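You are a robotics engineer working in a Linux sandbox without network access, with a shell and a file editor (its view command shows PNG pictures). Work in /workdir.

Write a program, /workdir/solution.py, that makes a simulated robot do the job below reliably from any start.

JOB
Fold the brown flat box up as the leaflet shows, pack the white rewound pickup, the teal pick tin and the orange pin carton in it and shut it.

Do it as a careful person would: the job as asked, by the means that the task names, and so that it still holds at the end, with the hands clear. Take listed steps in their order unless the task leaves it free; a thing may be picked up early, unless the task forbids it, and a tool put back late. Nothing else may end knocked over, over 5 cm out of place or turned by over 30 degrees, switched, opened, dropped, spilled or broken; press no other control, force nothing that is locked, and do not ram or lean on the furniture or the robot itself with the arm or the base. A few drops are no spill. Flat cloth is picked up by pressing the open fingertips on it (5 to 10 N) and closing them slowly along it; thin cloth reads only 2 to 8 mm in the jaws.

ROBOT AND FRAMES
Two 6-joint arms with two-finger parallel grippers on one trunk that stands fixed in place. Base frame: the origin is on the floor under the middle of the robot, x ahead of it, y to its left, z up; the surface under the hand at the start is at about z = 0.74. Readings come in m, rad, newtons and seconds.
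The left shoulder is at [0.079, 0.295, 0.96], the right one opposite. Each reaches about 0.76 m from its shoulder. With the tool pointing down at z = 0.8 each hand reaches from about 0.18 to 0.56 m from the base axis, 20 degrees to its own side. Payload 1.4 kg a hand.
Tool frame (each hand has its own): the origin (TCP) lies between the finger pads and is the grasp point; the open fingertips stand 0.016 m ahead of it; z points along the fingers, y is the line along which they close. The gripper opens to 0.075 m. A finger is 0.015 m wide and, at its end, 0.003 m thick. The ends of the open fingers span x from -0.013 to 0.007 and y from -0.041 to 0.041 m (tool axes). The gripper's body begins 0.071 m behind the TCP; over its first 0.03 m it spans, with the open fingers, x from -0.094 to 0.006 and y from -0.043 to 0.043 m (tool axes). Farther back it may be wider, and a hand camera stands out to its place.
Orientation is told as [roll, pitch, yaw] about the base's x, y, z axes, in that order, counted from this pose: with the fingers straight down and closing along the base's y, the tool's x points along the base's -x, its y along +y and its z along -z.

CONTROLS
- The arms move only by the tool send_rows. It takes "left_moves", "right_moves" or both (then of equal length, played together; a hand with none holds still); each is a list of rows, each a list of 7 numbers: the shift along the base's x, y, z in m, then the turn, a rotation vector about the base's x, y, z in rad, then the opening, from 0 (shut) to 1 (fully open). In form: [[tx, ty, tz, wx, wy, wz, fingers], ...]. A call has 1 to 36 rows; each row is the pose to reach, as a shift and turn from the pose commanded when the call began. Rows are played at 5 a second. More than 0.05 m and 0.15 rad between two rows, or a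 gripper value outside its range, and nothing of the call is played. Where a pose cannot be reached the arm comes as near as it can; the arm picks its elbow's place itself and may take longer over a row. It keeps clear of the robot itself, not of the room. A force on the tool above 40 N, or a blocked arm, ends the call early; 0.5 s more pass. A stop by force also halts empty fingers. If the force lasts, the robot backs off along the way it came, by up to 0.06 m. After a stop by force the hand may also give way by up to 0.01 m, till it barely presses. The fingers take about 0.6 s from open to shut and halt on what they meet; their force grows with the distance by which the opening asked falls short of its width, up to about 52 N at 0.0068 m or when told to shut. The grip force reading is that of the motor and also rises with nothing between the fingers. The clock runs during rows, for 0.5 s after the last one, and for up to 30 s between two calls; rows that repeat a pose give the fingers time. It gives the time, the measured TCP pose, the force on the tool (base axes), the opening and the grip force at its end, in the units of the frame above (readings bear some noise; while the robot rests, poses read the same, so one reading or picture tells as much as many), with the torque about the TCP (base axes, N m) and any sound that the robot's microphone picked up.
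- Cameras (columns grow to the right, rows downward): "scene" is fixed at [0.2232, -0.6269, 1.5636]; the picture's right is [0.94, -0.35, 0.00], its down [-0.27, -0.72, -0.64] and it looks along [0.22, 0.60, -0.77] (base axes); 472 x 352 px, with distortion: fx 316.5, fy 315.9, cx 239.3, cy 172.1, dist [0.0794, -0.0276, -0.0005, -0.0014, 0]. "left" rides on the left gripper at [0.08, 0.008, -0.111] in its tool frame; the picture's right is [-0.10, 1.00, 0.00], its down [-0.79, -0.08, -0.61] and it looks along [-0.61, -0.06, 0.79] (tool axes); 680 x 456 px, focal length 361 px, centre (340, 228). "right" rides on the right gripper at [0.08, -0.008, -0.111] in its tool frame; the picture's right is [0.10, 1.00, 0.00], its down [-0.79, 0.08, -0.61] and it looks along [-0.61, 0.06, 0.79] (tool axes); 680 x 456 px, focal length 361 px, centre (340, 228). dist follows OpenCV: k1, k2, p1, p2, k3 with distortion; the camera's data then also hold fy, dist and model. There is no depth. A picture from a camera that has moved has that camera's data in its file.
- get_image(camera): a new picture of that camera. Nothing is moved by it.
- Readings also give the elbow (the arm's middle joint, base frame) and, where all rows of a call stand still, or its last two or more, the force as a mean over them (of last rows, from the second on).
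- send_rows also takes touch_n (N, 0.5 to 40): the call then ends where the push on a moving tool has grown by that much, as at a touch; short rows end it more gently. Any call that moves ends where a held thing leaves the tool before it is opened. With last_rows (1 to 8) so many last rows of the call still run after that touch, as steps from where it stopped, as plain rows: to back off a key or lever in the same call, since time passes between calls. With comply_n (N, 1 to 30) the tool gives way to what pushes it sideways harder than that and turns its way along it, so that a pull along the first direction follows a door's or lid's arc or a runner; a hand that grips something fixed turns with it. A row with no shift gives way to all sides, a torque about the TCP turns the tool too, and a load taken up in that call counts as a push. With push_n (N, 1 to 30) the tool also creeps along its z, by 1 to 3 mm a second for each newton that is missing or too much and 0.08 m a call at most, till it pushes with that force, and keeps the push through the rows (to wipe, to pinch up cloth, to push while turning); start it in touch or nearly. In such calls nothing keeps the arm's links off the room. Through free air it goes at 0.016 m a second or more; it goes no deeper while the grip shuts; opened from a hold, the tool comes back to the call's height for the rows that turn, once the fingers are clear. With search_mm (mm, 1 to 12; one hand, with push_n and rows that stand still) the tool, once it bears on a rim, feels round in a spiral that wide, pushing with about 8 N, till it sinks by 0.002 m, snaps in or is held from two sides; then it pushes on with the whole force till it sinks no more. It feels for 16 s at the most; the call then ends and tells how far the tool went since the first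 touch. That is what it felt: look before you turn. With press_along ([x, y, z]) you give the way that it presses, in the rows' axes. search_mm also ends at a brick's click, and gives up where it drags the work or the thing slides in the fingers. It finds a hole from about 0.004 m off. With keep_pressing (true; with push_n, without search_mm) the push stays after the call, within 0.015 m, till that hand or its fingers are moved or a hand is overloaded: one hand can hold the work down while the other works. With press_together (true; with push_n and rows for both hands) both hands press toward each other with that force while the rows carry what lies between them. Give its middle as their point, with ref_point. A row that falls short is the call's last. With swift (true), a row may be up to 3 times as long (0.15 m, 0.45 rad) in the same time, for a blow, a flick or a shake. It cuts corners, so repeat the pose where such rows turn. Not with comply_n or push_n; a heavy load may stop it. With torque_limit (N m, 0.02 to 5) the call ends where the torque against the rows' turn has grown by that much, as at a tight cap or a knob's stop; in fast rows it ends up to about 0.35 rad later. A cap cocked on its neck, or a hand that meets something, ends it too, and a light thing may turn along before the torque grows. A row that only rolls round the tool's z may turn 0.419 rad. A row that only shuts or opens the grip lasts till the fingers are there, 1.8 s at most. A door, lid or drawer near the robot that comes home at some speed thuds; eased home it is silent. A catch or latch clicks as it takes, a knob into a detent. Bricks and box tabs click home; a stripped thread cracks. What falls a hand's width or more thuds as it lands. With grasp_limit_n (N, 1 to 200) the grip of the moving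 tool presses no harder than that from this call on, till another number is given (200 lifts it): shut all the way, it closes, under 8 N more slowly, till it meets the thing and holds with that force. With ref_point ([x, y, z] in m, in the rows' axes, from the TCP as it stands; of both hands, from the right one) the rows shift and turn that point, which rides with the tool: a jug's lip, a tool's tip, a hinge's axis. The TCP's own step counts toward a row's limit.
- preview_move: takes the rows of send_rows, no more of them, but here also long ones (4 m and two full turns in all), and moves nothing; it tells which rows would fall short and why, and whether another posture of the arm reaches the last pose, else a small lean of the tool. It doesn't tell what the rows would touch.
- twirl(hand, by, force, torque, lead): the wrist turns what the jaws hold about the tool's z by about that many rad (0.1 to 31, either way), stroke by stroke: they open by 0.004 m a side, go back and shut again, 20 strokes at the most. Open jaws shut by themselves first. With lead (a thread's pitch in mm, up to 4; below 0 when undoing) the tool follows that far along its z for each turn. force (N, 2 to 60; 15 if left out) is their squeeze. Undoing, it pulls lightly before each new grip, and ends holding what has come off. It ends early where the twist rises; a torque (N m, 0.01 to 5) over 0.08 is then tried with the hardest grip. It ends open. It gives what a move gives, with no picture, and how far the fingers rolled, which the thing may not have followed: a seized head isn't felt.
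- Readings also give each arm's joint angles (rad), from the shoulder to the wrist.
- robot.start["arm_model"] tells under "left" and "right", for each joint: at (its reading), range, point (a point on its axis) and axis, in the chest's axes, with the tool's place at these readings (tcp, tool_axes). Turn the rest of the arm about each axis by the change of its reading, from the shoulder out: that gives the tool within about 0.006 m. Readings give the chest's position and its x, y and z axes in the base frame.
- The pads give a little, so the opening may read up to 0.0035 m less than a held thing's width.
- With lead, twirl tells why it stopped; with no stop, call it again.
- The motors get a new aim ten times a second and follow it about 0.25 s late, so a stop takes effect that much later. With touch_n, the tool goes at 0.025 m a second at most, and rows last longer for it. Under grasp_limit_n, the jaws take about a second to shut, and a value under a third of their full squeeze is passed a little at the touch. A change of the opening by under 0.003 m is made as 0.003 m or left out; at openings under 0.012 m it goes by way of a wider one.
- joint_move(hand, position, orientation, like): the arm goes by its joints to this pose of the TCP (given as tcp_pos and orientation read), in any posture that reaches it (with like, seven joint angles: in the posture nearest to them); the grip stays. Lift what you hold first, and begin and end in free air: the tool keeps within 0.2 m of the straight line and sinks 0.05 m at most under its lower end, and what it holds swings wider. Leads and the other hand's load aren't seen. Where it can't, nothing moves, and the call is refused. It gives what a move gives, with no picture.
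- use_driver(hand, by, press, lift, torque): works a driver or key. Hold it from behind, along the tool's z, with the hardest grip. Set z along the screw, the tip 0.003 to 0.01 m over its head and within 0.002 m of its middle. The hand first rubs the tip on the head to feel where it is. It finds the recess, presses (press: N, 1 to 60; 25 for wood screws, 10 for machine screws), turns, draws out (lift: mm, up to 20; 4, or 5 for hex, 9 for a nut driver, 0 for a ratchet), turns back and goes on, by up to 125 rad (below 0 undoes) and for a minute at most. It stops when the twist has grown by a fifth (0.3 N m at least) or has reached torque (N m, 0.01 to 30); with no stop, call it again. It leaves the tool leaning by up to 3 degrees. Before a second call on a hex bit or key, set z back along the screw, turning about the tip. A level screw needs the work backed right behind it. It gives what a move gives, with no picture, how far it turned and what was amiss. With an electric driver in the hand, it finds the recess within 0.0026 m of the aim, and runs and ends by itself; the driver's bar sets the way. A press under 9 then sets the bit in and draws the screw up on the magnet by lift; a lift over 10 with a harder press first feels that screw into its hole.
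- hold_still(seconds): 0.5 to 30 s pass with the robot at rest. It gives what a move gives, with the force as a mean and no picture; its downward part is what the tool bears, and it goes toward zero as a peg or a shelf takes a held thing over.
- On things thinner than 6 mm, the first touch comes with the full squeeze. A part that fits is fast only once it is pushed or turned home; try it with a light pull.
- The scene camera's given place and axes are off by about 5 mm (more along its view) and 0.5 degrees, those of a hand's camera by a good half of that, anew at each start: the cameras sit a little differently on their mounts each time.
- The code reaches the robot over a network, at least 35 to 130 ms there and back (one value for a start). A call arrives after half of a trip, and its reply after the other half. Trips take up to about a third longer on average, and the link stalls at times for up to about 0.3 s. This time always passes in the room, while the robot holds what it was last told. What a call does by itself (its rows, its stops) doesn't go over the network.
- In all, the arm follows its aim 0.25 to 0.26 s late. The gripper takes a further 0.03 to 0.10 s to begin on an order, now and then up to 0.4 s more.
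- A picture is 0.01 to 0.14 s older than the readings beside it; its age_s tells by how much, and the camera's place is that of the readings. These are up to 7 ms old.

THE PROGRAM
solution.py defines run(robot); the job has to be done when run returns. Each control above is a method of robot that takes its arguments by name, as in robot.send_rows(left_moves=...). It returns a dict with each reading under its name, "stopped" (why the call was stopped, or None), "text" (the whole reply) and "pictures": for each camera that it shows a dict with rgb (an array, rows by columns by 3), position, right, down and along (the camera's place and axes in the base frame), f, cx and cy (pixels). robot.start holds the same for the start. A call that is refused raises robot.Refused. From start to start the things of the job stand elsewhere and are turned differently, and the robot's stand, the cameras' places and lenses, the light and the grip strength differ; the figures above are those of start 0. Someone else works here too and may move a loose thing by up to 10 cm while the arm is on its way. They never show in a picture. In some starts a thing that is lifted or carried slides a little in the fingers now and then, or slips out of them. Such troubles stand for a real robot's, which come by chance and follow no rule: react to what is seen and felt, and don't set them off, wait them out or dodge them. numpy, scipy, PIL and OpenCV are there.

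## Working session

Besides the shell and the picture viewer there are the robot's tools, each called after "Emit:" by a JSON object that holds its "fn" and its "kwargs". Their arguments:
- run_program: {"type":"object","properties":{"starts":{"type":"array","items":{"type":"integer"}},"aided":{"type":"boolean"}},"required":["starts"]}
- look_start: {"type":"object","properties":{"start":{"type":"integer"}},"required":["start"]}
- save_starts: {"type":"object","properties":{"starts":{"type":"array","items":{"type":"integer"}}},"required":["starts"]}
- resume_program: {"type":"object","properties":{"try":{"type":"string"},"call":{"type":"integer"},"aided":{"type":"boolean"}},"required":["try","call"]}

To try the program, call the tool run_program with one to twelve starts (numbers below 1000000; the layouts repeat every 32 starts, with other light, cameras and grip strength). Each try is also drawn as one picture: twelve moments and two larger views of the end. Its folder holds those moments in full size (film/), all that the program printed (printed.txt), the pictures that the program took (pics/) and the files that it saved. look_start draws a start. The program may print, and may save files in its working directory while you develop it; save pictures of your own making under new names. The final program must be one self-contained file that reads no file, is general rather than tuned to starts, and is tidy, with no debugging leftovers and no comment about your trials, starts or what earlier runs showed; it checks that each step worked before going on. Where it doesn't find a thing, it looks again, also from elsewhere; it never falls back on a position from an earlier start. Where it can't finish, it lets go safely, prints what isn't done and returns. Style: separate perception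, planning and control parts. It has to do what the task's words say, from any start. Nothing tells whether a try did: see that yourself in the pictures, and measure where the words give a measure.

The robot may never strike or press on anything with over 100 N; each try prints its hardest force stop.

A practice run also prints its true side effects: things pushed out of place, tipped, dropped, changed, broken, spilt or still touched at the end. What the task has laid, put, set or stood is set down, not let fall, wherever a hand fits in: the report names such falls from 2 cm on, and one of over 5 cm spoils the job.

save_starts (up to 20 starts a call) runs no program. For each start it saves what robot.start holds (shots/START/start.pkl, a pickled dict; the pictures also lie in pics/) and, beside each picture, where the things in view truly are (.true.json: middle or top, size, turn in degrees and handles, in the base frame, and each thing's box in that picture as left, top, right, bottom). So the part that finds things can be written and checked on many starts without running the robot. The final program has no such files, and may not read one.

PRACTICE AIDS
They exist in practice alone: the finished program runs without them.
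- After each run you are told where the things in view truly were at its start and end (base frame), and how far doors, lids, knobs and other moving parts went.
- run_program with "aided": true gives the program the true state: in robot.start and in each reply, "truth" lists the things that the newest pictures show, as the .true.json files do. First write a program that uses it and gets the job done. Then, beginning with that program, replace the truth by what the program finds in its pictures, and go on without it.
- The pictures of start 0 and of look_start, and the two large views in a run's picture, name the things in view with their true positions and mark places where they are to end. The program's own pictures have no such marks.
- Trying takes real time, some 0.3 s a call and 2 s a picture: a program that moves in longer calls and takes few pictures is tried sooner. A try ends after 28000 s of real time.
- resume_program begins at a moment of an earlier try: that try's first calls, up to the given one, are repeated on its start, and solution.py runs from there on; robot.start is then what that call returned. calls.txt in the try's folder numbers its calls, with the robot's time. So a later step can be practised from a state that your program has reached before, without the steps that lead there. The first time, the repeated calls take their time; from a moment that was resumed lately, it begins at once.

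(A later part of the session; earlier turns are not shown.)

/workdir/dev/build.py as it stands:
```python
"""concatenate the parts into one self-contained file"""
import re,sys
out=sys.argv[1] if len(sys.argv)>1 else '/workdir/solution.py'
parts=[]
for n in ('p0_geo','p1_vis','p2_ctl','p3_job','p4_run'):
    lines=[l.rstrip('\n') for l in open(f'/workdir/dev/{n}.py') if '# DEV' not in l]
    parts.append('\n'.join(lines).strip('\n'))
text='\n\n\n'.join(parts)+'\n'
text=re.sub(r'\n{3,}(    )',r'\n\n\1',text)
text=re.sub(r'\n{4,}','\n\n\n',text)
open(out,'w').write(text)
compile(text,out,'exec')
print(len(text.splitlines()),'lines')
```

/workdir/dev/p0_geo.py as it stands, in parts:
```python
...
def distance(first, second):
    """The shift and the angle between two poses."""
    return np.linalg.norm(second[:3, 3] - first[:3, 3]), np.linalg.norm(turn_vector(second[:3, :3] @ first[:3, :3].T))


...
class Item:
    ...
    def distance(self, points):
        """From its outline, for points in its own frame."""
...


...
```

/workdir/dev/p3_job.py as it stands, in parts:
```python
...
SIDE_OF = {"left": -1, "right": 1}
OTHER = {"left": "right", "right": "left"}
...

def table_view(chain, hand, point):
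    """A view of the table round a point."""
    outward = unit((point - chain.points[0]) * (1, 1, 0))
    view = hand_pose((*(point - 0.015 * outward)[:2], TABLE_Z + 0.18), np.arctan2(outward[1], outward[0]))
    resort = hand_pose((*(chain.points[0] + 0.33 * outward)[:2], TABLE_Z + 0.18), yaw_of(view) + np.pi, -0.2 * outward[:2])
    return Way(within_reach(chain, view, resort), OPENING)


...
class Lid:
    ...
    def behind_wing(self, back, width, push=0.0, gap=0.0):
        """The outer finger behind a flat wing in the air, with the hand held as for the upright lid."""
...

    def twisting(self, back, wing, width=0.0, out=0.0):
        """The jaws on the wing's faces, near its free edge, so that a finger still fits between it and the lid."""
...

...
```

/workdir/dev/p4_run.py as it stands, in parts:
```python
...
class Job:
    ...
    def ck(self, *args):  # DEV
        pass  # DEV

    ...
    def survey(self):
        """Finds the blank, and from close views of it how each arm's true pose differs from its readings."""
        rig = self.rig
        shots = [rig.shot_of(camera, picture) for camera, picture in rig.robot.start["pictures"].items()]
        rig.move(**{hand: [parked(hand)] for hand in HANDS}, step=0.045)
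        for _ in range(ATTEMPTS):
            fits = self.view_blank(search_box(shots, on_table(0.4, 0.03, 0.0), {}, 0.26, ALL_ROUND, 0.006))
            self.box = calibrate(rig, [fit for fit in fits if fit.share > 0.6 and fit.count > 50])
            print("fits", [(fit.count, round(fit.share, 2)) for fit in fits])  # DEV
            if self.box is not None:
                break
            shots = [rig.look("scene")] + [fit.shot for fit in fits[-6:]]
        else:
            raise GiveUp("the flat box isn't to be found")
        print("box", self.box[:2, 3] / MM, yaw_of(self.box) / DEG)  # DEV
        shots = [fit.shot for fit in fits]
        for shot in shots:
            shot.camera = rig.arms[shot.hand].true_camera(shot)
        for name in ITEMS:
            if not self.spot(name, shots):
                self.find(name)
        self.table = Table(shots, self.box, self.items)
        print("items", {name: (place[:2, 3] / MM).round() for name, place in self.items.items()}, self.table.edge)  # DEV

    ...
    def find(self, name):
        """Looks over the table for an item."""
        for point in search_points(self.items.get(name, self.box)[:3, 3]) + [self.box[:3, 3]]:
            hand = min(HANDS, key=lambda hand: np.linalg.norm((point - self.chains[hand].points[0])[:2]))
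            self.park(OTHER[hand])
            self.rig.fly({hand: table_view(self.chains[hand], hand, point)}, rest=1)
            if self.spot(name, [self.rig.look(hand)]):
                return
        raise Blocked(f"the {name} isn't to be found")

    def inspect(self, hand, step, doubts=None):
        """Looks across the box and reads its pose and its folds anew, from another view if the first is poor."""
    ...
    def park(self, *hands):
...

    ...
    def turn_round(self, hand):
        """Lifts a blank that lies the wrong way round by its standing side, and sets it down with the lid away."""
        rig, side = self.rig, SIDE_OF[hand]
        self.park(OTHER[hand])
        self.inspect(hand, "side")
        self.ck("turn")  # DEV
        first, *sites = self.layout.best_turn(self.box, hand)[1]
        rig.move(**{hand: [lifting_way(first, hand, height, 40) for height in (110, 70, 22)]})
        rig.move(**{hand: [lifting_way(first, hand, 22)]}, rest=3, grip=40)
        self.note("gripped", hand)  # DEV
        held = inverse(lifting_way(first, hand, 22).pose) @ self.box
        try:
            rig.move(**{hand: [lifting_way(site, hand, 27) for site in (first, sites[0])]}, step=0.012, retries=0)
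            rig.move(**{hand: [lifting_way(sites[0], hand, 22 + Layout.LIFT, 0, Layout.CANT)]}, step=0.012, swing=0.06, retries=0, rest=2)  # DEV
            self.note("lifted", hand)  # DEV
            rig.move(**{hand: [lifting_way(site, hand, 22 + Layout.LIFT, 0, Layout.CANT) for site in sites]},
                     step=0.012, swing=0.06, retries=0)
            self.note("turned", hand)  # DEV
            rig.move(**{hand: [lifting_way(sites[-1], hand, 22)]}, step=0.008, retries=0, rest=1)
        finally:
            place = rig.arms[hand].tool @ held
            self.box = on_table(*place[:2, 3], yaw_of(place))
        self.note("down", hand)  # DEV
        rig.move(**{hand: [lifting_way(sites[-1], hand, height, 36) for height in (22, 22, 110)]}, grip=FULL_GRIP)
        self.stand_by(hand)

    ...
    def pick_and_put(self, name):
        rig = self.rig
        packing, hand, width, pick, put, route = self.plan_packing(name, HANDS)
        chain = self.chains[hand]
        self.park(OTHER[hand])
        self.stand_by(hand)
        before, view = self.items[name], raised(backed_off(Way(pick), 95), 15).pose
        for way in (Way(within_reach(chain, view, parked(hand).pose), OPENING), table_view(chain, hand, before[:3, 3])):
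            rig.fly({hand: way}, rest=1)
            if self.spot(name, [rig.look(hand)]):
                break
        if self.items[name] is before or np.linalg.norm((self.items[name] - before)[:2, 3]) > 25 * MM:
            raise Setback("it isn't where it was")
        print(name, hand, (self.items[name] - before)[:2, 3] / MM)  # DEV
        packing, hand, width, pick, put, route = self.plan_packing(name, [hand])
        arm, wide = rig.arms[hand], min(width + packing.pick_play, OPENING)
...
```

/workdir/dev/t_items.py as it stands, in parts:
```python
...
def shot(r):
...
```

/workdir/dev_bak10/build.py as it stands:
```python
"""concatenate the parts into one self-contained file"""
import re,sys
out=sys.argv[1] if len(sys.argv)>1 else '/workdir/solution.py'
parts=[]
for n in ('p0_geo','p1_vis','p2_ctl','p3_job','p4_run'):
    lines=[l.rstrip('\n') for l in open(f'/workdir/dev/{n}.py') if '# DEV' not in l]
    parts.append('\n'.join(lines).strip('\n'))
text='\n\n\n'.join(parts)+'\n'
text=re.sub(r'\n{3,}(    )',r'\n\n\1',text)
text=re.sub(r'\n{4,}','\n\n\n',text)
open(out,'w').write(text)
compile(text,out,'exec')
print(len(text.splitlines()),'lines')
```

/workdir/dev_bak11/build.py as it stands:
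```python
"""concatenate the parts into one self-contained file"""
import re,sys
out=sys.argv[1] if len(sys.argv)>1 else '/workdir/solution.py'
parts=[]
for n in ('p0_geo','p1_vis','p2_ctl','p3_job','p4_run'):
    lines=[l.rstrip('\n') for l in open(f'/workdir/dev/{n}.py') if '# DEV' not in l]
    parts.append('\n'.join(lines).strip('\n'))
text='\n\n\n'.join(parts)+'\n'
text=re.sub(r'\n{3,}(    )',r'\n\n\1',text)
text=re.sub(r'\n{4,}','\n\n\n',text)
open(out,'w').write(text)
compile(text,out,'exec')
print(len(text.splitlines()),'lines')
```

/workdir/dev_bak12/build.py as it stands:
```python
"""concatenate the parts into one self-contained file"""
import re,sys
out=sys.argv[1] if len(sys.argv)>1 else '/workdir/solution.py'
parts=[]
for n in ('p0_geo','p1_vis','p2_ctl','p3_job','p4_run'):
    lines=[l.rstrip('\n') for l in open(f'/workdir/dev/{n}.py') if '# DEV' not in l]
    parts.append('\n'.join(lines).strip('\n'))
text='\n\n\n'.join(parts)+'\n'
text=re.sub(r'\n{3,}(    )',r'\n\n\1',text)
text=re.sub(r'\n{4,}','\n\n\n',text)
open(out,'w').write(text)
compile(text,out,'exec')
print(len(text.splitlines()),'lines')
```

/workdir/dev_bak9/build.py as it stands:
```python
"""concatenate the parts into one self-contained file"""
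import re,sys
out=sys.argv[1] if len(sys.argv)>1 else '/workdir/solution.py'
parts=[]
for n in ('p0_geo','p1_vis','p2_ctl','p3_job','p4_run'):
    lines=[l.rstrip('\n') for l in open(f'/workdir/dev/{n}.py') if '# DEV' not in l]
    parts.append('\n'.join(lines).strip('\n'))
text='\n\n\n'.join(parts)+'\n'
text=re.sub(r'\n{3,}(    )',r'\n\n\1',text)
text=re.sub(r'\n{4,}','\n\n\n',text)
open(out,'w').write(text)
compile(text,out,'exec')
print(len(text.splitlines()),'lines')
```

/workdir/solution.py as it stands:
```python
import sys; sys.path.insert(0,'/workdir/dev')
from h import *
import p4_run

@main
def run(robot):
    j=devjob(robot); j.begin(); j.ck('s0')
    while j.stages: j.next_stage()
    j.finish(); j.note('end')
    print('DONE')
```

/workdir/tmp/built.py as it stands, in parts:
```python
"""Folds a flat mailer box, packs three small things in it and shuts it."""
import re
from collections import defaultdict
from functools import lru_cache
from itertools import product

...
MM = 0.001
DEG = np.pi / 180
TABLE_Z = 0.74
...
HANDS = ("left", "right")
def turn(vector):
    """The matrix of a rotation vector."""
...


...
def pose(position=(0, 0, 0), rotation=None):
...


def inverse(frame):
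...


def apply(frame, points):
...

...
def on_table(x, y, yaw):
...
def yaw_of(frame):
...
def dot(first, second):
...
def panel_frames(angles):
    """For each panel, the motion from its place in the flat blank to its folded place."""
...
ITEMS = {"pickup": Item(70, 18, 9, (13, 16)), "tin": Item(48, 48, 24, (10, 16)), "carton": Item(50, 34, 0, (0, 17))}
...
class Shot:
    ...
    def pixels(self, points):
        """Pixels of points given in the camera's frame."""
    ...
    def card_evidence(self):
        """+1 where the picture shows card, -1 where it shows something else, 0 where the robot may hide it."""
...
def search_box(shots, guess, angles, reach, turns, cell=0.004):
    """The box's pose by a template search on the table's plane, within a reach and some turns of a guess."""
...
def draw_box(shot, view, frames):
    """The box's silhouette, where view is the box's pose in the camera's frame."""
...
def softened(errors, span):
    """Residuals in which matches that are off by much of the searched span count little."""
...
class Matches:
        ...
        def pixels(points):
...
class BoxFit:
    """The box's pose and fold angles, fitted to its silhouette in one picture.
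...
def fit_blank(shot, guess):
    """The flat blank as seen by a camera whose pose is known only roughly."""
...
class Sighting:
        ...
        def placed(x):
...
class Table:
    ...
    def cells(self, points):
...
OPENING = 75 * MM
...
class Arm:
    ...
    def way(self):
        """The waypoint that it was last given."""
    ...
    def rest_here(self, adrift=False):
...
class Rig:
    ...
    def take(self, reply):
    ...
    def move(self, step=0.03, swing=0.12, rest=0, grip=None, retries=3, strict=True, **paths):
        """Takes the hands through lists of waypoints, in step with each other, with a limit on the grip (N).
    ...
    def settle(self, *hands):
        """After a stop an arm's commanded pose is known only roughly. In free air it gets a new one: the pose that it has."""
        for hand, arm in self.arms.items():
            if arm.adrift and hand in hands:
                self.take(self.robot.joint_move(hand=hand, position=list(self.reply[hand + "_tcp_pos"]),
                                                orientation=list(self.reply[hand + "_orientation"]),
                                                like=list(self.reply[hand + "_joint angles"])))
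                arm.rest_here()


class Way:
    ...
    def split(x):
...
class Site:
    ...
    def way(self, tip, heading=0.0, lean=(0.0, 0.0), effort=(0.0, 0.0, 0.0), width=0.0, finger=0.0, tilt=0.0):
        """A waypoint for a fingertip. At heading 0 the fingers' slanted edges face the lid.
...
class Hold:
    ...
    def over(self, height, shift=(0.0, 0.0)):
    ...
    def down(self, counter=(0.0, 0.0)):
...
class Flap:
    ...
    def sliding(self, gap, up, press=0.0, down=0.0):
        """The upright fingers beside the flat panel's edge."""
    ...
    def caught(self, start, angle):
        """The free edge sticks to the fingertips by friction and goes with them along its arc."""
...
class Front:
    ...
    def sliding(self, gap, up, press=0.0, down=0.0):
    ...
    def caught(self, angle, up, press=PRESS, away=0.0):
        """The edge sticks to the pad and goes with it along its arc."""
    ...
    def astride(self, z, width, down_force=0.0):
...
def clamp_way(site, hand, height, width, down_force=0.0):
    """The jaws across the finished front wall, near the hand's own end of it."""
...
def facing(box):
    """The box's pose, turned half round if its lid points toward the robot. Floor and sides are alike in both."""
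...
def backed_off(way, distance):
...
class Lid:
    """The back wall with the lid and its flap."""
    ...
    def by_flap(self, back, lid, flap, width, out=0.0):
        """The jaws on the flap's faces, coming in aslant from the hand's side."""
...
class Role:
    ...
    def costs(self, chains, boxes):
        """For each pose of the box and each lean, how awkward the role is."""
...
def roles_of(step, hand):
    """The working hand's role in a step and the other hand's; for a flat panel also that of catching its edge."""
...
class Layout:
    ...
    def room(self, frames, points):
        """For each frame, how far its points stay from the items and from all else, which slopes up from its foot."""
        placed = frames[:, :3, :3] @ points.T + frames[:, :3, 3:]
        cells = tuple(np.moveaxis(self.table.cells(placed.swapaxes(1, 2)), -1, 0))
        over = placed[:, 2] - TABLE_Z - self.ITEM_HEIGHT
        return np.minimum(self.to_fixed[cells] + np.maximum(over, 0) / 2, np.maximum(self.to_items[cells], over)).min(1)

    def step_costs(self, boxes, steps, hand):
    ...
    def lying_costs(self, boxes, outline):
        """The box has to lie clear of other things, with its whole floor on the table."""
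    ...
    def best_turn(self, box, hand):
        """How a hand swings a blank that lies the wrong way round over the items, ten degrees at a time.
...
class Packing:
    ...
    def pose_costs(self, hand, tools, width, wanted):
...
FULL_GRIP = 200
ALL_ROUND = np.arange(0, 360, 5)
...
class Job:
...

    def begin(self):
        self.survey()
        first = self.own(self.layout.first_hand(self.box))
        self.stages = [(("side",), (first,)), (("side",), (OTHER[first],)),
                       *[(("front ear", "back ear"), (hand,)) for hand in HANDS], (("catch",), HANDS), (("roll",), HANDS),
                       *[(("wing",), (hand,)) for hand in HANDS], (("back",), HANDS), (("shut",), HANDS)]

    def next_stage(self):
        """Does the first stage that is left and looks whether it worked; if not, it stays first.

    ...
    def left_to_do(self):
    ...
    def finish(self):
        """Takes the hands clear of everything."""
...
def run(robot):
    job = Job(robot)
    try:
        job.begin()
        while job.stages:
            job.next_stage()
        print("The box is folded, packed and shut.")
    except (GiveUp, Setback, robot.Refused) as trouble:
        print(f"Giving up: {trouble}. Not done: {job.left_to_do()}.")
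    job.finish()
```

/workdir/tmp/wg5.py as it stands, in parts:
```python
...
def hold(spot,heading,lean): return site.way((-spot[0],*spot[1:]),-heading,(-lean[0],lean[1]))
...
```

```bash
cd /workdir/dev; cat ../tmp/q_a.txt ../tmp/q_b.txt; grep -n -E '\bdistance\(' p*.py | grep -v '\.distance(' | cut -c1-140; echo; grep -c -E '\bsteps\(' p*.py; grep -n -w -E 'sweep|separation' p*.py
cat > lint.py <<'E'
"""unused locals, functions, attributes; shadowed globals; long lines"""
import ast,sys,re
src=open(sys.argv[1]).read(); tree=ast.parse(src)
glob={n.name for n in tree.body if isinstance(n,(ast.FunctionDef,ast.ClassDef))}
for n in tree.body:
    if isinstance(n,ast.Assign): glob|={x.id for t in n.targets for x in ast.walk(t) if isinstance(x,ast.Name)}
    if isinstance(n,(ast.Import,ast.ImportFrom)): glob|={(a.asname or a.name) for a in n.names}
loads={x.id for x in ast.walk(tree) if isinstance(x,ast.Name) and isinstance(x.ctx,ast.Load)}
attrs={x.attr for x in ast.walk(tree) if isinstance(x,ast.Attribute) and isinstance(x.ctx,ast.Load)}
print('unused globals',sorted(glob-loads))
import builtins
stores={x.id for x in ast.walk(tree) if isinstance(x,ast.Name) and not isinstance(x.ctx,ast.Load)}|{a.arg for x in ast.walk(tree) if isinstance(x,ast.arguments) for a in x.args+x.kwonlyargs+[y for y in (x.vararg,x.kwarg) if y]}|{x.name for x in ast.walk(tree) if isinstance(x,(ast.FunctionDef,ast.ExceptHandler))}
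print('undefined',sorted(loads-glob-stores-set(dir(builtins))))
for c in [n for n in tree.body if isinstance(n,ast.ClassDef)]:
    names={n.name for n in c.body if isinstance(n,ast.FunctionDef)}|{x.id for n in c.body if isinstance(n,ast.Assign) for t in n.targets for x in ast.walk(t) if isinstance(x,ast.Name)}
    names|={x.attr for x in ast.walk(c) if isinstance(x,ast.Attribute) and isinstance(x.ctx,ast.Store)}
    un=[n for n in names if n not in attrs and n not in loads and not n.startswith('__')]
    if un: print('unused in',c.name,un)
for f in ast.walk(tree):
    if isinstance(f,ast.FunctionDef):
        st={x.id for x in ast.walk(f) if isinstance(x,ast.Name) and isinstance(x.ctx,ast.Store)}|{a.arg for a in f.args.args}
        ld={x.id for x in ast.walk(f) if isinstance(x,ast.Name) and isinstance(x.ctx,ast.Load)}
        if st-ld-{'_','self'}: print('unused local',f.name,f.lineno,st-ld-{'_','self'})
        if st&glob: print('shadows',f.name,f.lineno,st&glob)
for i,l in enumerate(src.splitlines(),1):
    if len(l)>int(sys.argv[2]): print('long',i,len(l))
E
python3 build.py /workdir/tmp/built.py; python3 lint.py /workdir/tmp/built.py 125
```

```text
p0_geo.py:63:def distance(first, second):
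p0_geo.py:160:    def distance(self, points):
p2_ctl.py:185:            shift, angle = distance(told, order)
p2_ctl.py:248:        shift, angle = distance(self.pose, goal.pose)

p0_geo.py:0
p1_vis.py:0
p2_ctl.py:0
p3_job.py:5
p4_run.py:24
plot.py:0
2578 lines
unused globals ['run']
undefined []
shadows search_box 403 {'steps'}
shadows rim_points 423 {'distance'}
shadows steepest 473 {'steps'}
unused local table_view 1107 {'hand'}
shadows backed_off 1407 {'distance'}
shadows __init__ 488 {'steps'}
shadows __init__ 623 {'steps'}
shadows __init__ 963 {'pose'}
shadows step_costs 1628 {'steps'}
shadows stage_costs 1650 {'steps'}
unused local turn_round 1999 {'side'}
shadows approach 2019 {'steps'}
shadows left_to_do 2558 {'steps'}
long 951 126
long 1281 131
long 1287 129
long 1330 128
long 1460 126
long 1521 127
long 1615 128
long 1636 129
long 1657 128
long 1817 126
long 1818 129
long 2071 129
long 2116 129
long 2195 133
long 2210 128
long 2229 131
long 2320 133
long 2329 126
```

```bash
cd /workdir/dev; python3 - <<'E'
import re
for p in ('p0_geo.py','p1_vis.py','p2_ctl.py','p3_job.py','p4_run.py'):
    s=open(p).read()
    s=s.replace('def distance(first, second)','def separation(first, second)').replace('= distance(','= separation(')
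    s=re.sub(r'\bsteps\(','sweep(',s)
    s=s.replace('def table_view(chain, hand, point)','def table_view(chain, point)')
    s=s.replace('table_view(self.chains[hand], hand, point)','table_view(self.chains[hand], point)').replace('table_view(chain, hand, before[:3, 3])','table_view(chain, before[:3, 3])')
    s=s.replace('''        rig, side = self.rig, SIDE_OF[hand]
        self.park(OTHER[hand])
        self.inspect(hand, "side")
        self.ck("turn")''','''        rig = self.rig
        self.park(OTHER[hand])
        self.inspect(hand, "side")
        self.ck("turn")''')
    open(p,'w').write(s)
E
grep -n 'table_view' p*.py; grep -n -E '\bsteps\(|[^.]distance\(' *.py | cut -c1-120 | head; for p in p0_geo p1_vis p2_ctl p3_job p4_run; do awk -v f=$p 'length>120 && !/# DEV/ {print f":"FNR":"length}' $p.py; done | wc -l; for p in p0_geo p1_vis p2_ctl p3_job p4_run; do awk -v f=$p 'length>120 && !/# DEV/ {print f":"FNR": "$0}' $p.py; done
```

```text
p3_job.py:55:def table_view(chain, point):
p4_run.py:115:            self.rig.fly({hand: table_view(self.chains[hand], point)}, rest=1)
p4_run.py:635:        for way in (Way(within_reach(chain, view, parked(hand).pose), OPENING), table_view(chain, before[:3, 3])):
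p0_geo.py:160:    def distance(self, points):
47
p0_geo:290:         gap, *nearby = self.off_chest(np.array([pose(shift) @ tool for shift in (0 * X, MM * X, MM * Y, MM * Z)]), width)
p1_vis:43:         finger = np.r_[fingers[len(fingers) // 2:], np.array([(7, 27, -45), (7, 27, -71), (7, 0, -71)]) * MM + width / 2 * Y]
p1_vis:273:         return self.share * self.shot.card_evidence()[draw_box(self.shot, self.view, panel_frames(self.angles)) > 0].sum()
p1_vis:350:             solution = least_squares(lambda x: np.r_[softened(dot(pixels(x).mean(1) - target, normal)[found], span), x], x)
p2_ctl:212:         """After a stop an arm's commanded pose is known only roughly. In free air it gets a new one: the pose that it has."""
p2_ctl:270:     halfway = pose((start + goal.pose)[:3, 3] / 2 + 0.02 * Z, turn((yaw_of(start) + np.pi + change / 2) * Z) @ TOOL_DOWN)
p3_job:59:     resort = hand_pose((*(chain.points[0] + 0.33 * outward)[:2], TABLE_Z + 0.18), yaw_of(view) + np.pi, -0.2 * outward[:2])
p3_job:75:         hand = about(tip, tilt * DEG * X) @ hand_pose(tip, (heading + 90) * DEG, (self.ease[:2] + lean) * DEG, finger * MM)
p3_job:229:                 + [self.on_face(angle, np.interp(angle, [130, self.PEAK], [push(130), 14])) for angle in sweep(135, self.PEAK, 6)])
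p3_job:235:         return [self.on_edge(55, 0), self.on_edge(35, 0), self.way(-self.depth - 10, 15, 28), self.way(-self.depth - 10, 75, 20)]
p3_job:275:         The hand is nearly upright for the first bite; after that it is canted so that the other finger stays off the card.
p3_job:278:         tip = (self.side * (91.7 + gap - 0.33 * effort[0]), self.HINGE - 6 - self.RADIUS * c + up * s, self.RADIUS * s + up * c)
p3_job:378:         """The jaws on a wing that stands off the lid. It pivots in them while it is carried round the back wall's foot."""
p3_job:408:         ridge, end = (folded(name, (0, y, 0), back=back, lid=lid, flap=flap) for name, y in (("lid", 202.6), ("flap", 238.2)))
p3_job:418:         foot, end = (folded(name, (0, y, 3), back=back, lid=lid, flap=flap) for name, y in (("lid", 190), ("flap", 238.2)))
p3_job:421:         return self.site.way((self.side * 30, y, z), self.side * 90, (self.side * 22, 0), (0, push * s, -push * c), tilt=32)
p3_job:449:         return [flap.sliding(flap.BESIDE, -2, 0, 9), flap.sliding(0, 0, flap.press, 9), flap.caught((flap.edge, -1.5), 45)]
p3_job:461:         return [front.sliding(front.BESIDE, -2, 0, 9), front.sliding(front.BESIDE, 60), front.sliding(0, 0, front.press, 3),
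p3_job:469:         return [lid.behind_wing(46, 60, gap=14), backed_off(lid.behind_wing(46, 60, gap=14), 50), lid.twisting(42, 50, 40, 50),
p3_job:504:         kind = step if not holding or step in ("back", "wing", "flap", "shut") else "side hold" if step == "side" else "hold"
p3_job:563:         self.to_items = np.min([np.ones(table.taken.shape)] + [ITEMS[name].distance(apply(inverse(place), table.ground)) - berth
p3_job:569:         return tuple(np.moveaxis(self.table.cells(placed.swapaxes(1, 2)), -1, 0)), placed[:, 2] - TABLE_Z - self.ITEM_HEIGHT
p3_job:584:         return min(HANDS, key=lambda hand: self.step_costs(facing(box)[None], ("side",), hand)[0] + self.best_turn(box, hand)[0])
p3_job:605:         way = np.linalg.norm(boxes[:, :2, 3] - box[:2, 3], axis=1) + 0.15 * np.linalg.norm(boxes[:, 0, :2] - box[0, :2], axis=1)
p3_job:642:             boxes = np.array([on_table(*spot, yaw_of(box) + SIDE_OF[hand] * turned * DEG) for spot in spots]) @ pose(-middle)
p3_job:649:                 lying = self.lying_costs(boxes, outline) + roles_of("carry", OTHER[hand])[0].costs(self.chains, boxes).min(1)
p3_job:738:             pick_costs = self.pose_costs(hand, picks, min(width + self.pick_play, OPENING), (1 if self.inside else 4) * MM)
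p4_run:17:     "side": {"{} side": ((0, 120), (78, 112)), "{} front ear": ((-60, 10), (-60, 10)), "{} back ear": ((-60, 10), (-60, 10))},
p4_run:18:     "ears": {"{} side": ((60, 112), (82, 112)), "{} front ear": ((-60, 110), (76, 104)), "{} back ear": ((-60, 110), (79, 104))},
p4_run:95:                     fit = max(fit, fit_blank(shot, search_box([shot], guess, {}, 0.14, ALL_ROUND, 0.006)), key=BoxFit.merit)
p4_run:172:         widths = {hand: min(arm.width + 14 * MM, OPENING) if arm.width > 1.5 * MM else 0.0 for hand, arm in rig.arms.items()}
p4_run:187:         """Takes the box to where some stages are within reach, with a berth round the items, unless it lies well enough."""
p4_run:296:         rig.move(**{hand: [panel.sliding(panel.BESIDE, height, 0, 0.15 * press), panel.sliding(6, height, 3, 0.2 * press),
p4_run:297:                            panel.sliding(0, height, press, 0.35 * press)], hold.hand: [hold.down()] * 2 + [counter]}, step=0.005)
p4_run:347:         rig.move(**{hand: [flat.sliding(flat.BESIDE, 0.6 * flat.depth), *flap.hook(rest)], hold.hand: [hold.down()]}, step=0.012)
p4_run:430:         rig.move(**{hand: [front.caught(angle, up) for angle in (*sweep(first, first + 15, 3), *sweep(first + 21, 86, 6))]})
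p4_run:436:         rig.move(**{hand: [front.caught(angle, up, 5) for angle in (74, 62, 48)] + [front.caught(48, up, 0), away, raised(away, 70)],
p4_run:448:         rig.move(**{hand: [front.pushed_up(angle, np.interp(angle, [40, 75], [0, 2.5])) for angle in sweep(first + 7, 88, 8)]
p4_run:452:         rig.move(**{hold.hand: [hold.over(2), hold.over(15), hold.over(55, (-side * 20, 14)), hold.over(80, (-side * 90, 24))]})
p4_run:475:         rig.move(**{hand: [front.astride(height, 0), front.astride(height, 34), front.astride(height, 34), front.astride(70, 34)]},
p4_run:491:         return {holder: [clamp_way(site, holder, 16, width) for width in (0, 30, 30)] + [clamp_way(site, holder, 100, 30)]}
p4_run:582:         rig.move(**{hand: [lid.by_flap(back, bend, rest, width) for width in (0, 20, 20)] + [lid.by_flap(back, bend, rest, 20, 60)]})
p4_run:592:         packing = Packing(Layout(self.chains, self.table, others), self.box, self.angles, name, self.items[name], self.packed)
p4_run:667:         """Sets an item that is still in the jaws down where it was. One that has slipped out is looked for below them."""
p4_run:749:                 rig.move(**{hand: [lid.tucking(spot, lid_angle, flap, inward, np.interp(lid_angle, [60, 72], [lever, 28]))]})
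p4_run:774:                            for lid_angle, tilt, wider in ((77, 18, 5), (79, 10, 11), (82, 3, 17))]}, step=0.01, swing=0.06)
p4_run:789:                        *[(("front ear", "back ear"), (hand,)) for hand in HANDS], (("catch",), HANDS), (("roll",), HANDS),
```

```bash
cd /workdir/dev; python3 build.py /workdir/tmp/before.py; python3 - <<'E'
import re
# break a long line before the given text; the rest is aligned with the innermost open bracket
BREAKS={
'p0_geo':{290:'for shift in'},
'p1_vis':{43:'np.array([(7, 27, -45)',350:None,273:None},
'p2_ctl':{270:'turn((yaw_of(start)'},
'p3_job':{59:'yaw_of(view) + np.pi',75:'(self.ease[:2] + lean)',229:'for angle in sweep(135',235:'self.way(-self.depth - 10, 15',278:'self.HINGE - 6',
 408:'for name, y in',418:'for name, y in',421:'(0, push * s',449:'flap.caught(',461:None,469:None,569:None,584:None,605:None,642:None,649:None,738:None,563:None,504:None},
'p4_run':{17:'"{} front ear"',18:'"{} front ear"',95:None,172:'for hand, arm in',296:None,297:None,347:'hold.hand:',430:'for angle in',436:'+ [front.caught(48',448:'for angle in sweep',
 452:'hold.over(80',475:None,491:None,582:'+ [lid.by_flap(back, bend, rest, 20, 60)',592:'self.box, self.angles',749:'np.interp(lid_angle',774:None,789:None},
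}
for f,b in BREAKS.items():
    L=open(f+'.py').read().split('\n')
    for n,t in b.items():
        if t is None: continue
        l=L[n-1]; i=l.index(t); stack=[]
        for k,c in enumerate(l[:i]):
            if c in '([{': stack.append(k)
            elif c in ')]}' and stack: stack.pop()
        L[n-1]=l[:i].rstrip()+'\n'+' '*(stack[-1]+1)+l[i:]
    open(f+'.py','w').write('\n'.join(L))
def sub(f,a,b):
    s=open(f+'.py').read(); assert s.count(a)==1,(f,a,s.count(a)); open(f+'.py','w').write(s.replace(a,b))
sub('p1_vis','''        return self.share * self.shot.card_evidence()[draw_box(self.shot, self.view, panel_frames(self.angles)) > 0].sum()''',
'''        covered = draw_box(self.shot, self.view, panel_frames(self.angles)) > 0
        return self.share * self.shot.card_evidence()[covered].sum()''')
sub('p1_vis','''            solution = least_squares(lambda x: np.r_[softened(dot(pixels(x).mean(1) - target, normal)[found], span), x], x)''',
'''            solution = least_squares(
                lambda x: np.r_[softened(dot(pixels(x).mean(1) - target, normal)[found], span), x], x)''')
sub('p2_ctl','''"""After a stop an arm's commanded pose is known only roughly. In free air it gets a new one: the pose that it has."""''',
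'''"""After a stop an arm's commanded pose is known only roughly. In free air it is told the pose that it has."""''')
sub('p3_job','''The hand is nearly upright for the first bite; after that it is canted so that the other finger stays off the card.''',
'''The hand is nearly upright for the first bite; then it is canted so that the other finger stays off the card.''')
sub('p3_job','''"""The jaws on a wing that stands off the lid. It pivots in them while it is carried round the back wall's foot."""''',
'''"""The jaws on a wing that stands off the lid. It pivots in them on its way round the back wall's foot."""''')
sub('p3_job','''        return [front.sliding(front.BESIDE, -2, 0, 9), front.sliding(front.BESIDE, 60), front.sliding(0, 0, front.press, 3),
                front.caught(14, 0), front.caught(45, 0), front.caught(86, 0)]''',
'''        return [front.sliding(front.BESIDE, -2, 0, 9), front.sliding(front.BESIDE, 60),
                front.sliding(0, 0, front.press, 3), front.caught(14, 0), front.caught(45, 0), front.caught(86, 0)]''')
sub('p3_job','''        return [lid.behind_wing(46, 60, gap=14), backed_off(lid.behind_wing(46, 60, gap=14), 50), lid.twisting(42, 50, 40, 50),
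                lid.twisting(90, 0), lid.twisting(90, 80), lid.twisting(90, Lid.WING_PEAK), lid.twisting(62, 100)]''',
'''        return [lid.behind_wing(46, 60, gap=14), backed_off(lid.behind_wing(46, 60, gap=14), 50),
                lid.twisting(42, 50, 40, 50), lid.twisting(90, 0), lid.twisting(90, 80),
                lid.twisting(90, Lid.WING_PEAK), lid.twisting(62, 100)]''')
sub('p3_job','''        kind = step if not holding or step in ("back", "wing", "flap", "shut") else "side hold" if step == "side" else "hold"
''','''        on_card = holding and step not in ("back", "wing", "flap", "shut")
        kind = step if not on_card else "side hold" if step == "side" else "hold"
''')
sub('p3_job','''        self.to_items = np.min([np.ones(table.taken.shape)] + [ITEMS[name].distance(apply(inverse(place), table.ground)) - berth
                                                              for name, place in items.items()], 0)''',
'''        gaps = [ITEMS[name].distance(apply(inverse(place), table.ground)) - berth for name, place in items.items()]
        self.to_items = np.min([np.ones(table.taken.shape)] + gaps, 0)''')
sub('p3_job','''        return tuple(np.moveaxis(self.table.cells(placed.swapaxes(1, 2)), -1, 0)), placed[:, 2] - TABLE_Z - self.ITEM_HEIGHT''',
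'''        cells = tuple(np.moveaxis(self.table.cells(placed.swapaxes(1, 2)), -1, 0))
        return cells, placed[:, 2] - TABLE_Z - self.ITEM_HEIGHT''')
sub('p3_job','''        return min(HANDS, key=lambda hand: self.step_costs(facing(box)[None], ("side",), hand)[0] + self.best_turn(box, hand)[0])''',
'''        return min(HANDS, key=lambda hand: (self.step_costs(facing(box)[None], ("side",), hand)[0]
                                            + self.best_turn(box, hand)[0]))''')
sub('p3_job','''        way = np.linalg.norm(boxes[:, :2, 3] - box[:2, 3], axis=1) + 0.15 * np.linalg.norm(boxes[:, 0, :2] - box[0, :2], axis=1)''',
'''        way = (np.linalg.norm(boxes[:, :2, 3] - box[:2, 3], axis=1)
               + 0.15 * np.linalg.norm(boxes[:, 0, :2] - box[0, :2], axis=1))''')
sub('p3_job','''            boxes = np.array([on_table(*spot, yaw_of(box) + SIDE_OF[hand] * turned * DEG) for spot in spots]) @ pose(-middle)''',
'''            yaw = yaw_of(box) + SIDE_OF[hand] * turned * DEG
            boxes = np.array([on_table(*spot, yaw) for spot in spots]) @ pose(-middle)''')
sub('p3_job','''                lying = self.lying_costs(boxes, outline) + roles_of("carry", OTHER[hand])[0].costs(self.chains, boxes).min(1)''',
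'''                next_grip = roles_of("carry", OTHER[hand])[0]
                lying = self.lying_costs(boxes, outline) + next_grip.costs(self.chains, boxes).min(1)''')
sub('p3_job','''            pick_costs = self.pose_costs(hand, picks, min(width + self.pick_play, OPENING), (1 if self.inside else 4) * MM)''',
'''            wide = min(width + self.pick_play, OPENING)
            pick_costs = self.pose_costs(hand, picks, wide, (1 if self.inside else 4) * MM)''')
sub('p4_run','''                    fit = max(fit, fit_blank(shot, search_box([shot], guess, {}, 0.14, ALL_ROUND, 0.006)), key=BoxFit.merit)''',
'''                    anywhere = search_box([shot], guess, {}, 0.14, ALL_ROUND, 0.006)
                    fit = max(fit, fit_blank(shot, anywhere), key=BoxFit.merit)''')
sub('p4_run','''"""Takes the box to where some stages are within reach, with a berth round the items, unless it lies well enough."""''',
'''"""Takes the box to where some stages are within reach, with a berth round the items, if it isn't there."""''')
sub('p4_run','''        rig.move(**{hand: [panel.sliding(panel.BESIDE, height, 0, 0.15 * press), panel.sliding(6, height, 3, 0.2 * press),
                           panel.sliding(0, height, press, 0.35 * press)], hold.hand: [hold.down()] * 2 + [counter]}, step=0.005)''',
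'''        rig.move(**{hand: [panel.sliding(panel.BESIDE, height, 0, 0.15 * press),
                           panel.sliding(6, height, 3, 0.2 * press), panel.sliding(0, height, press, 0.35 * press)],
                    hold.hand: [hold.down()] * 2 + [counter]}, step=0.005)''')
sub('p4_run','''        rig.move(**{hand: [front.astride(height, 0), front.astride(height, 34), front.astride(height, 34), front.astride(70, 34)]},
                 grip=FULL_GRIP)''','''        rig.move(**{hand: [front.astride(height, width) for width in (0, 34, 34)] + [front.astride(70, 34)]},
                 grip=FULL_GRIP)''')
sub('p4_run','''        return {holder: [clamp_way(site, holder, 16, width) for width in (0, 30, 30)] + [clamp_way(site, holder, 100, 30)]}''',
'''        return {holder: [clamp_way(site, holder, *way) for way in ((16, 0), (16, 30), (16, 30), (100, 30))]}''')
sub('p4_run','''"""Sets an item that is still in the jaws down where it was. One that has slipped out is looked for below them."""''',
'''"""Sets an item that is still in the jaws down where it was. One that has slipped out is sought below them."""''')
sub('p4_run','''                           for lid_angle, tilt, wider in ((77, 18, 5), (79, 10, 11), (82, 3, 17))]}, step=0.01, swing=0.06)''',
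'''                           for lid_angle, tilt, wider in ((77, 18, 5), (79, 10, 11), (82, 3, 17))]},
                 step=0.01, swing=0.06)''')
sub('p4_run','''        self.stages = [(("side",), (first,)), (("side",), (OTHER[first],)),
                       *[(("front ear", "back ear"), (hand,)) for hand in HANDS], (("catch",), HANDS), (("roll",), HANDS),
                       (("lip",), HANDS), (("back",), HANDS), *[(("wing",), (hand,)) for hand in HANDS],
                       (("flap",), HANDS), (("shut",), HANDS)]''',
'''        self.stages = [(("side",), (first,)), (("side",), (OTHER[first],)),
                       *[(("front ear", "back ear"), (hand,)) for hand in HANDS],
                       (("catch",), HANDS), (("roll",), HANDS),
                       (("lip",), HANDS), (("back",), HANDS),
                       *[(("wing",), (hand,)) for hand in HANDS], (("flap",), HANDS),
                       (("shut",), HANDS)]''')
sub('p4_run','''    def begin(self):
''','''    def begin(self):
        """Lists the stages in the leaflet's order, each as its steps and the ends of the box where it may be done."""
''')
sub('p2_ctl','''                self.take(self.robot.joint_move(hand=hand, position=list(self.reply[hand + "_tcp_pos"]),
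                                                orientation=list(self.reply[hand + "_orientation"]),
                                                like=list(self.reply[hand + "_joint angles"])))
                arm.rest_here()''','''                with suppress(self.robot.Refused):
                    self.take(self.robot.joint_move(hand=hand, position=list(self.reply[hand + "_tcp_pos"]),
                                                    orientation=list(self.reply[hand + "_orientation"]),
                                                    like=list(self.reply[hand + "_joint angles"])))
                    arm.rest_here()''')
sub('p0_geo','''from collections import defaultdict
''','''from collections import defaultdict
from contextlib import suppress
''')
sub('p4_run','''        print(f"Giving up: {trouble}. Not done: {job.left_to_do()}.")
    job.finish()''','''        print(f"Giving up: {trouble}. Not done: {job.left_to_do()}.")
    finally:
        job.finish()''')
sub('p0_geo','''"""Folds a flat mailer box, packs three small things in it and shuts it."""''',
'''"""Folds a flat mailer box as its leaflet shows, packs three small things in it and shuts it.

The parts, in this order: geometry (models of the box, the hand and the arm), perception (these models fitted
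to pictures), control (waypoints with forces, turned into rows for the soft arms), planning (hand paths, and
where the box has to lie for them) and the job's steps, each of which is checked by a look and tried again.
"""''')
E
python3 build.py /workdir/tmp/built.py; python3 lint.py /workdir/tmp/built.py 120; cat ../tmp/q_a.txt ../tmp/q_b.txt
python3 - <<'E'
import ast,difflib
a,b=(ast.unparse(ast.parse(open(f'/workdir/tmp/{n}.py').read())).splitlines() for n in ('before','built'))
for l in difflib.unified_diff(a,b,n=0,lineterm=''):
    if not l.startswith('@@'): print(l[:190])
E
```

```text
2578 lines
2625 lines
unused globals ['run']
undefined []
shadows __init__ 974 {'pose'}
8 >l(307,92,-94) ears/l:7+5 ears/r:7+5 >l(300,119,-123) catch/l:11+0 >l(300,46,-100) >l(340,26,-73)
24 >l(347,115,-90) >l(340,115,-120) >l(347,89,-94) >l(346,23,-74)
--- 
+++ 
-"""Folds a flat mailer box, packs three small things in it and shuts it."""
+"""Folds a flat mailer box as its leaflet shows, packs three small things in it and shuts it.
+
+The parts, in this order: geometry (models of the box, the hand and the arm), perception (these models fitted
+to pictures), control (waypoints with forces, turned into rows for the soft arms), planning (hand paths, and
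+where the box has to lie for them) and the job's steps, each of which is checked by a look and tried again.
+"""
+from contextlib import suppress
-        return self.share * self.shot.card_evidence()[draw_box(self.shot, self.view, panel_frames(self.angles)) > 0].sum()
+        covered = draw_box(self.shot, self.view, panel_frames(self.angles)) > 0
+        return self.share * self.shot.card_evidence()[covered].sum()
-        """After a stop an arm's commanded pose is known only roughly. In free air it gets a new one: the pose that it has."""
+        """After a stop an arm's commanded pose is known only roughly. In free air it is told the pose that it has."""
-                self.take(self.robot.joint_move(hand=hand, position=list(self.reply[hand + '_tcp_pos']), orientation=list(self.reply[hand + '_orientation']), like=list(self.reply[hand + '_j
-                arm.rest_here()
+                with suppress(self.robot.Refused):
+                    self.take(self.robot.joint_move(hand=hand, position=list(self.reply[hand + '_tcp_pos']), orientation=list(self.reply[hand + '_orientation']), like=list(self.reply[hand +
+                    arm.rest_here()
-        The hand is nearly upright for the first bite; after that it is canted so that the other finger stays off the card.
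+        The hand is nearly upright for the first bite; then it is canted so that the other finger stays off the card.
-        """The jaws on a wing that stands off the lid. It pivots in them while it is carried round the back wall's foot."""
+        """The jaws on a wing that stands off the lid. It pivots in them on its way round the back wall's foot."""
-        kind = step if not holding or step in ('back', 'wing', 'flap', 'shut') else 'side hold' if step == 'side' else 'hold'
+        on_card = holding and step not in ('back', 'wing', 'flap', 'shut')
+        kind = step if not on_card else 'side hold' if step == 'side' else 'hold'
-        self.to_items = np.min([np.ones(table.taken.shape)] + [ITEMS[name].distance(apply(inverse(place), table.ground)) - berth for name, place in items.items()], 0)
+        gaps = [ITEMS[name].distance(apply(inverse(place), table.ground)) - berth for name, place in items.items()]
+        self.to_items = np.min([np.ones(table.taken.shape)] + gaps, 0)
-        return (tuple(np.moveaxis(self.table.cells(placed.swapaxes(1, 2)), -1, 0)), placed[:, 2] - TABLE_Z - self.ITEM_HEIGHT)
+        cells = tuple(np.moveaxis(self.table.cells(placed.swapaxes(1, 2)), -1, 0))
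+        return (cells, placed[:, 2] - TABLE_Z - self.ITEM_HEIGHT)
-            boxes = np.array([on_table(*spot, yaw_of(box) + SIDE_OF[hand] * turned * DEG) for spot in spots]) @ pose(-middle)
+            yaw = yaw_of(box) + SIDE_OF[hand] * turned * DEG
+            boxes = np.array([on_table(*spot, yaw) for spot in spots]) @ pose(-middle)
-                lying = self.lying_costs(boxes, outline) + roles_of('carry', OTHER[hand])[0].costs(self.chains, boxes).min(1)
+                next_grip = roles_of('carry', OTHER[hand])[0]
+                lying = self.lying_costs(boxes, outline) + next_grip.costs(self.chains, boxes).min(1)
-            pick_costs = self.pose_costs(hand, picks, min(width + self.pick_play, OPENING), (1 if self.inside else 4) * MM)
+            wide = min(width + self.pick_play, OPENING)
+            pick_costs = self.pose_costs(hand, picks, wide, (1 if self.inside else 4) * MM)
-                    fit = max(fit, fit_blank(shot, search_box([shot], guess, {}, 0.14, ALL_ROUND, 0.006)), key=BoxFit.merit)
+                    anywhere = search_box([shot], guess, {}, 0.14, ALL_ROUND, 0.006)
+                    fit = max(fit, fit_blank(shot, anywhere), key=BoxFit.merit)
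-        """Takes the box to where some stages are within reach, with a berth round the items, unless it lies well enough."""
+        """Takes the box to where some stages are within reach, with a berth round the items, if it isn't there."""
-        rig.move(**{hand: [front.astride(height, 0), front.astride(height, 34), front.astride(height, 34), front.astride(70, 34)]}, grip=FULL_GRIP)
+        rig.move(**{hand: [front.astride(height, width) for width in (0, 34, 34)] + [front.astride(70, 34)]}, grip=FULL_GRIP)
-        return {holder: [clamp_way(site, holder, 16, width) for width in (0, 30, 30)] + [clamp_way(site, holder, 100, 30)]}
+        return {holder: [clamp_way(site, holder, *way) for way in ((16, 0), (16, 30), (16, 30), (100, 30))]}
-        """Sets an item that is still in the jaws down where it was. One that has slipped out is looked for below them."""
+        """Sets an item that is still in the jaws down where it was. One that has slipped out is sought below them."""
+        """Lists the stages in the leaflet's order, each as its steps and the ends of the box where it may be done."""
-    job.finish()
+    finally:
+        job.finish()
```

```bash
cd /workdir/dev; pkill -f quick.py; (timeout 200 python3 quick.py 29 > ../tmp/q_a.txt 2>&1 &); timeout 200 python3 quick.py 30 2>&1 | tail -5; sleep 5; cat ../tmp/q_a.txt; cd ..; python3 dev/build.py; rm -rf dev_bak13; cp -r dev dev_bak13; cp solution.py sol_v2_107.py; grep -n -i -E 'DEV|truth|pickle|open\(|print\(' solution.py
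```

```text
30 >l(380,-18,-80) >l(374,8,-100) >l(367,-5,-80)
29 >l(393,61,-96) >l(373,-5,-80)
2625 lines
2384:                print(f"{name}: {trouble}")
2387:                print(f"{name}: {trouble}")
2581:                print(f"{step}: not yet as it should be: {', '.join(self.lacking(hand, step))}")
2585:            print(f"{step}: {trouble}")
2621:        print("The box is folded, packed and shut.")
2623:        print(f"Giving up: {trouble}. Not done: {job.left_to_do()}.")
```

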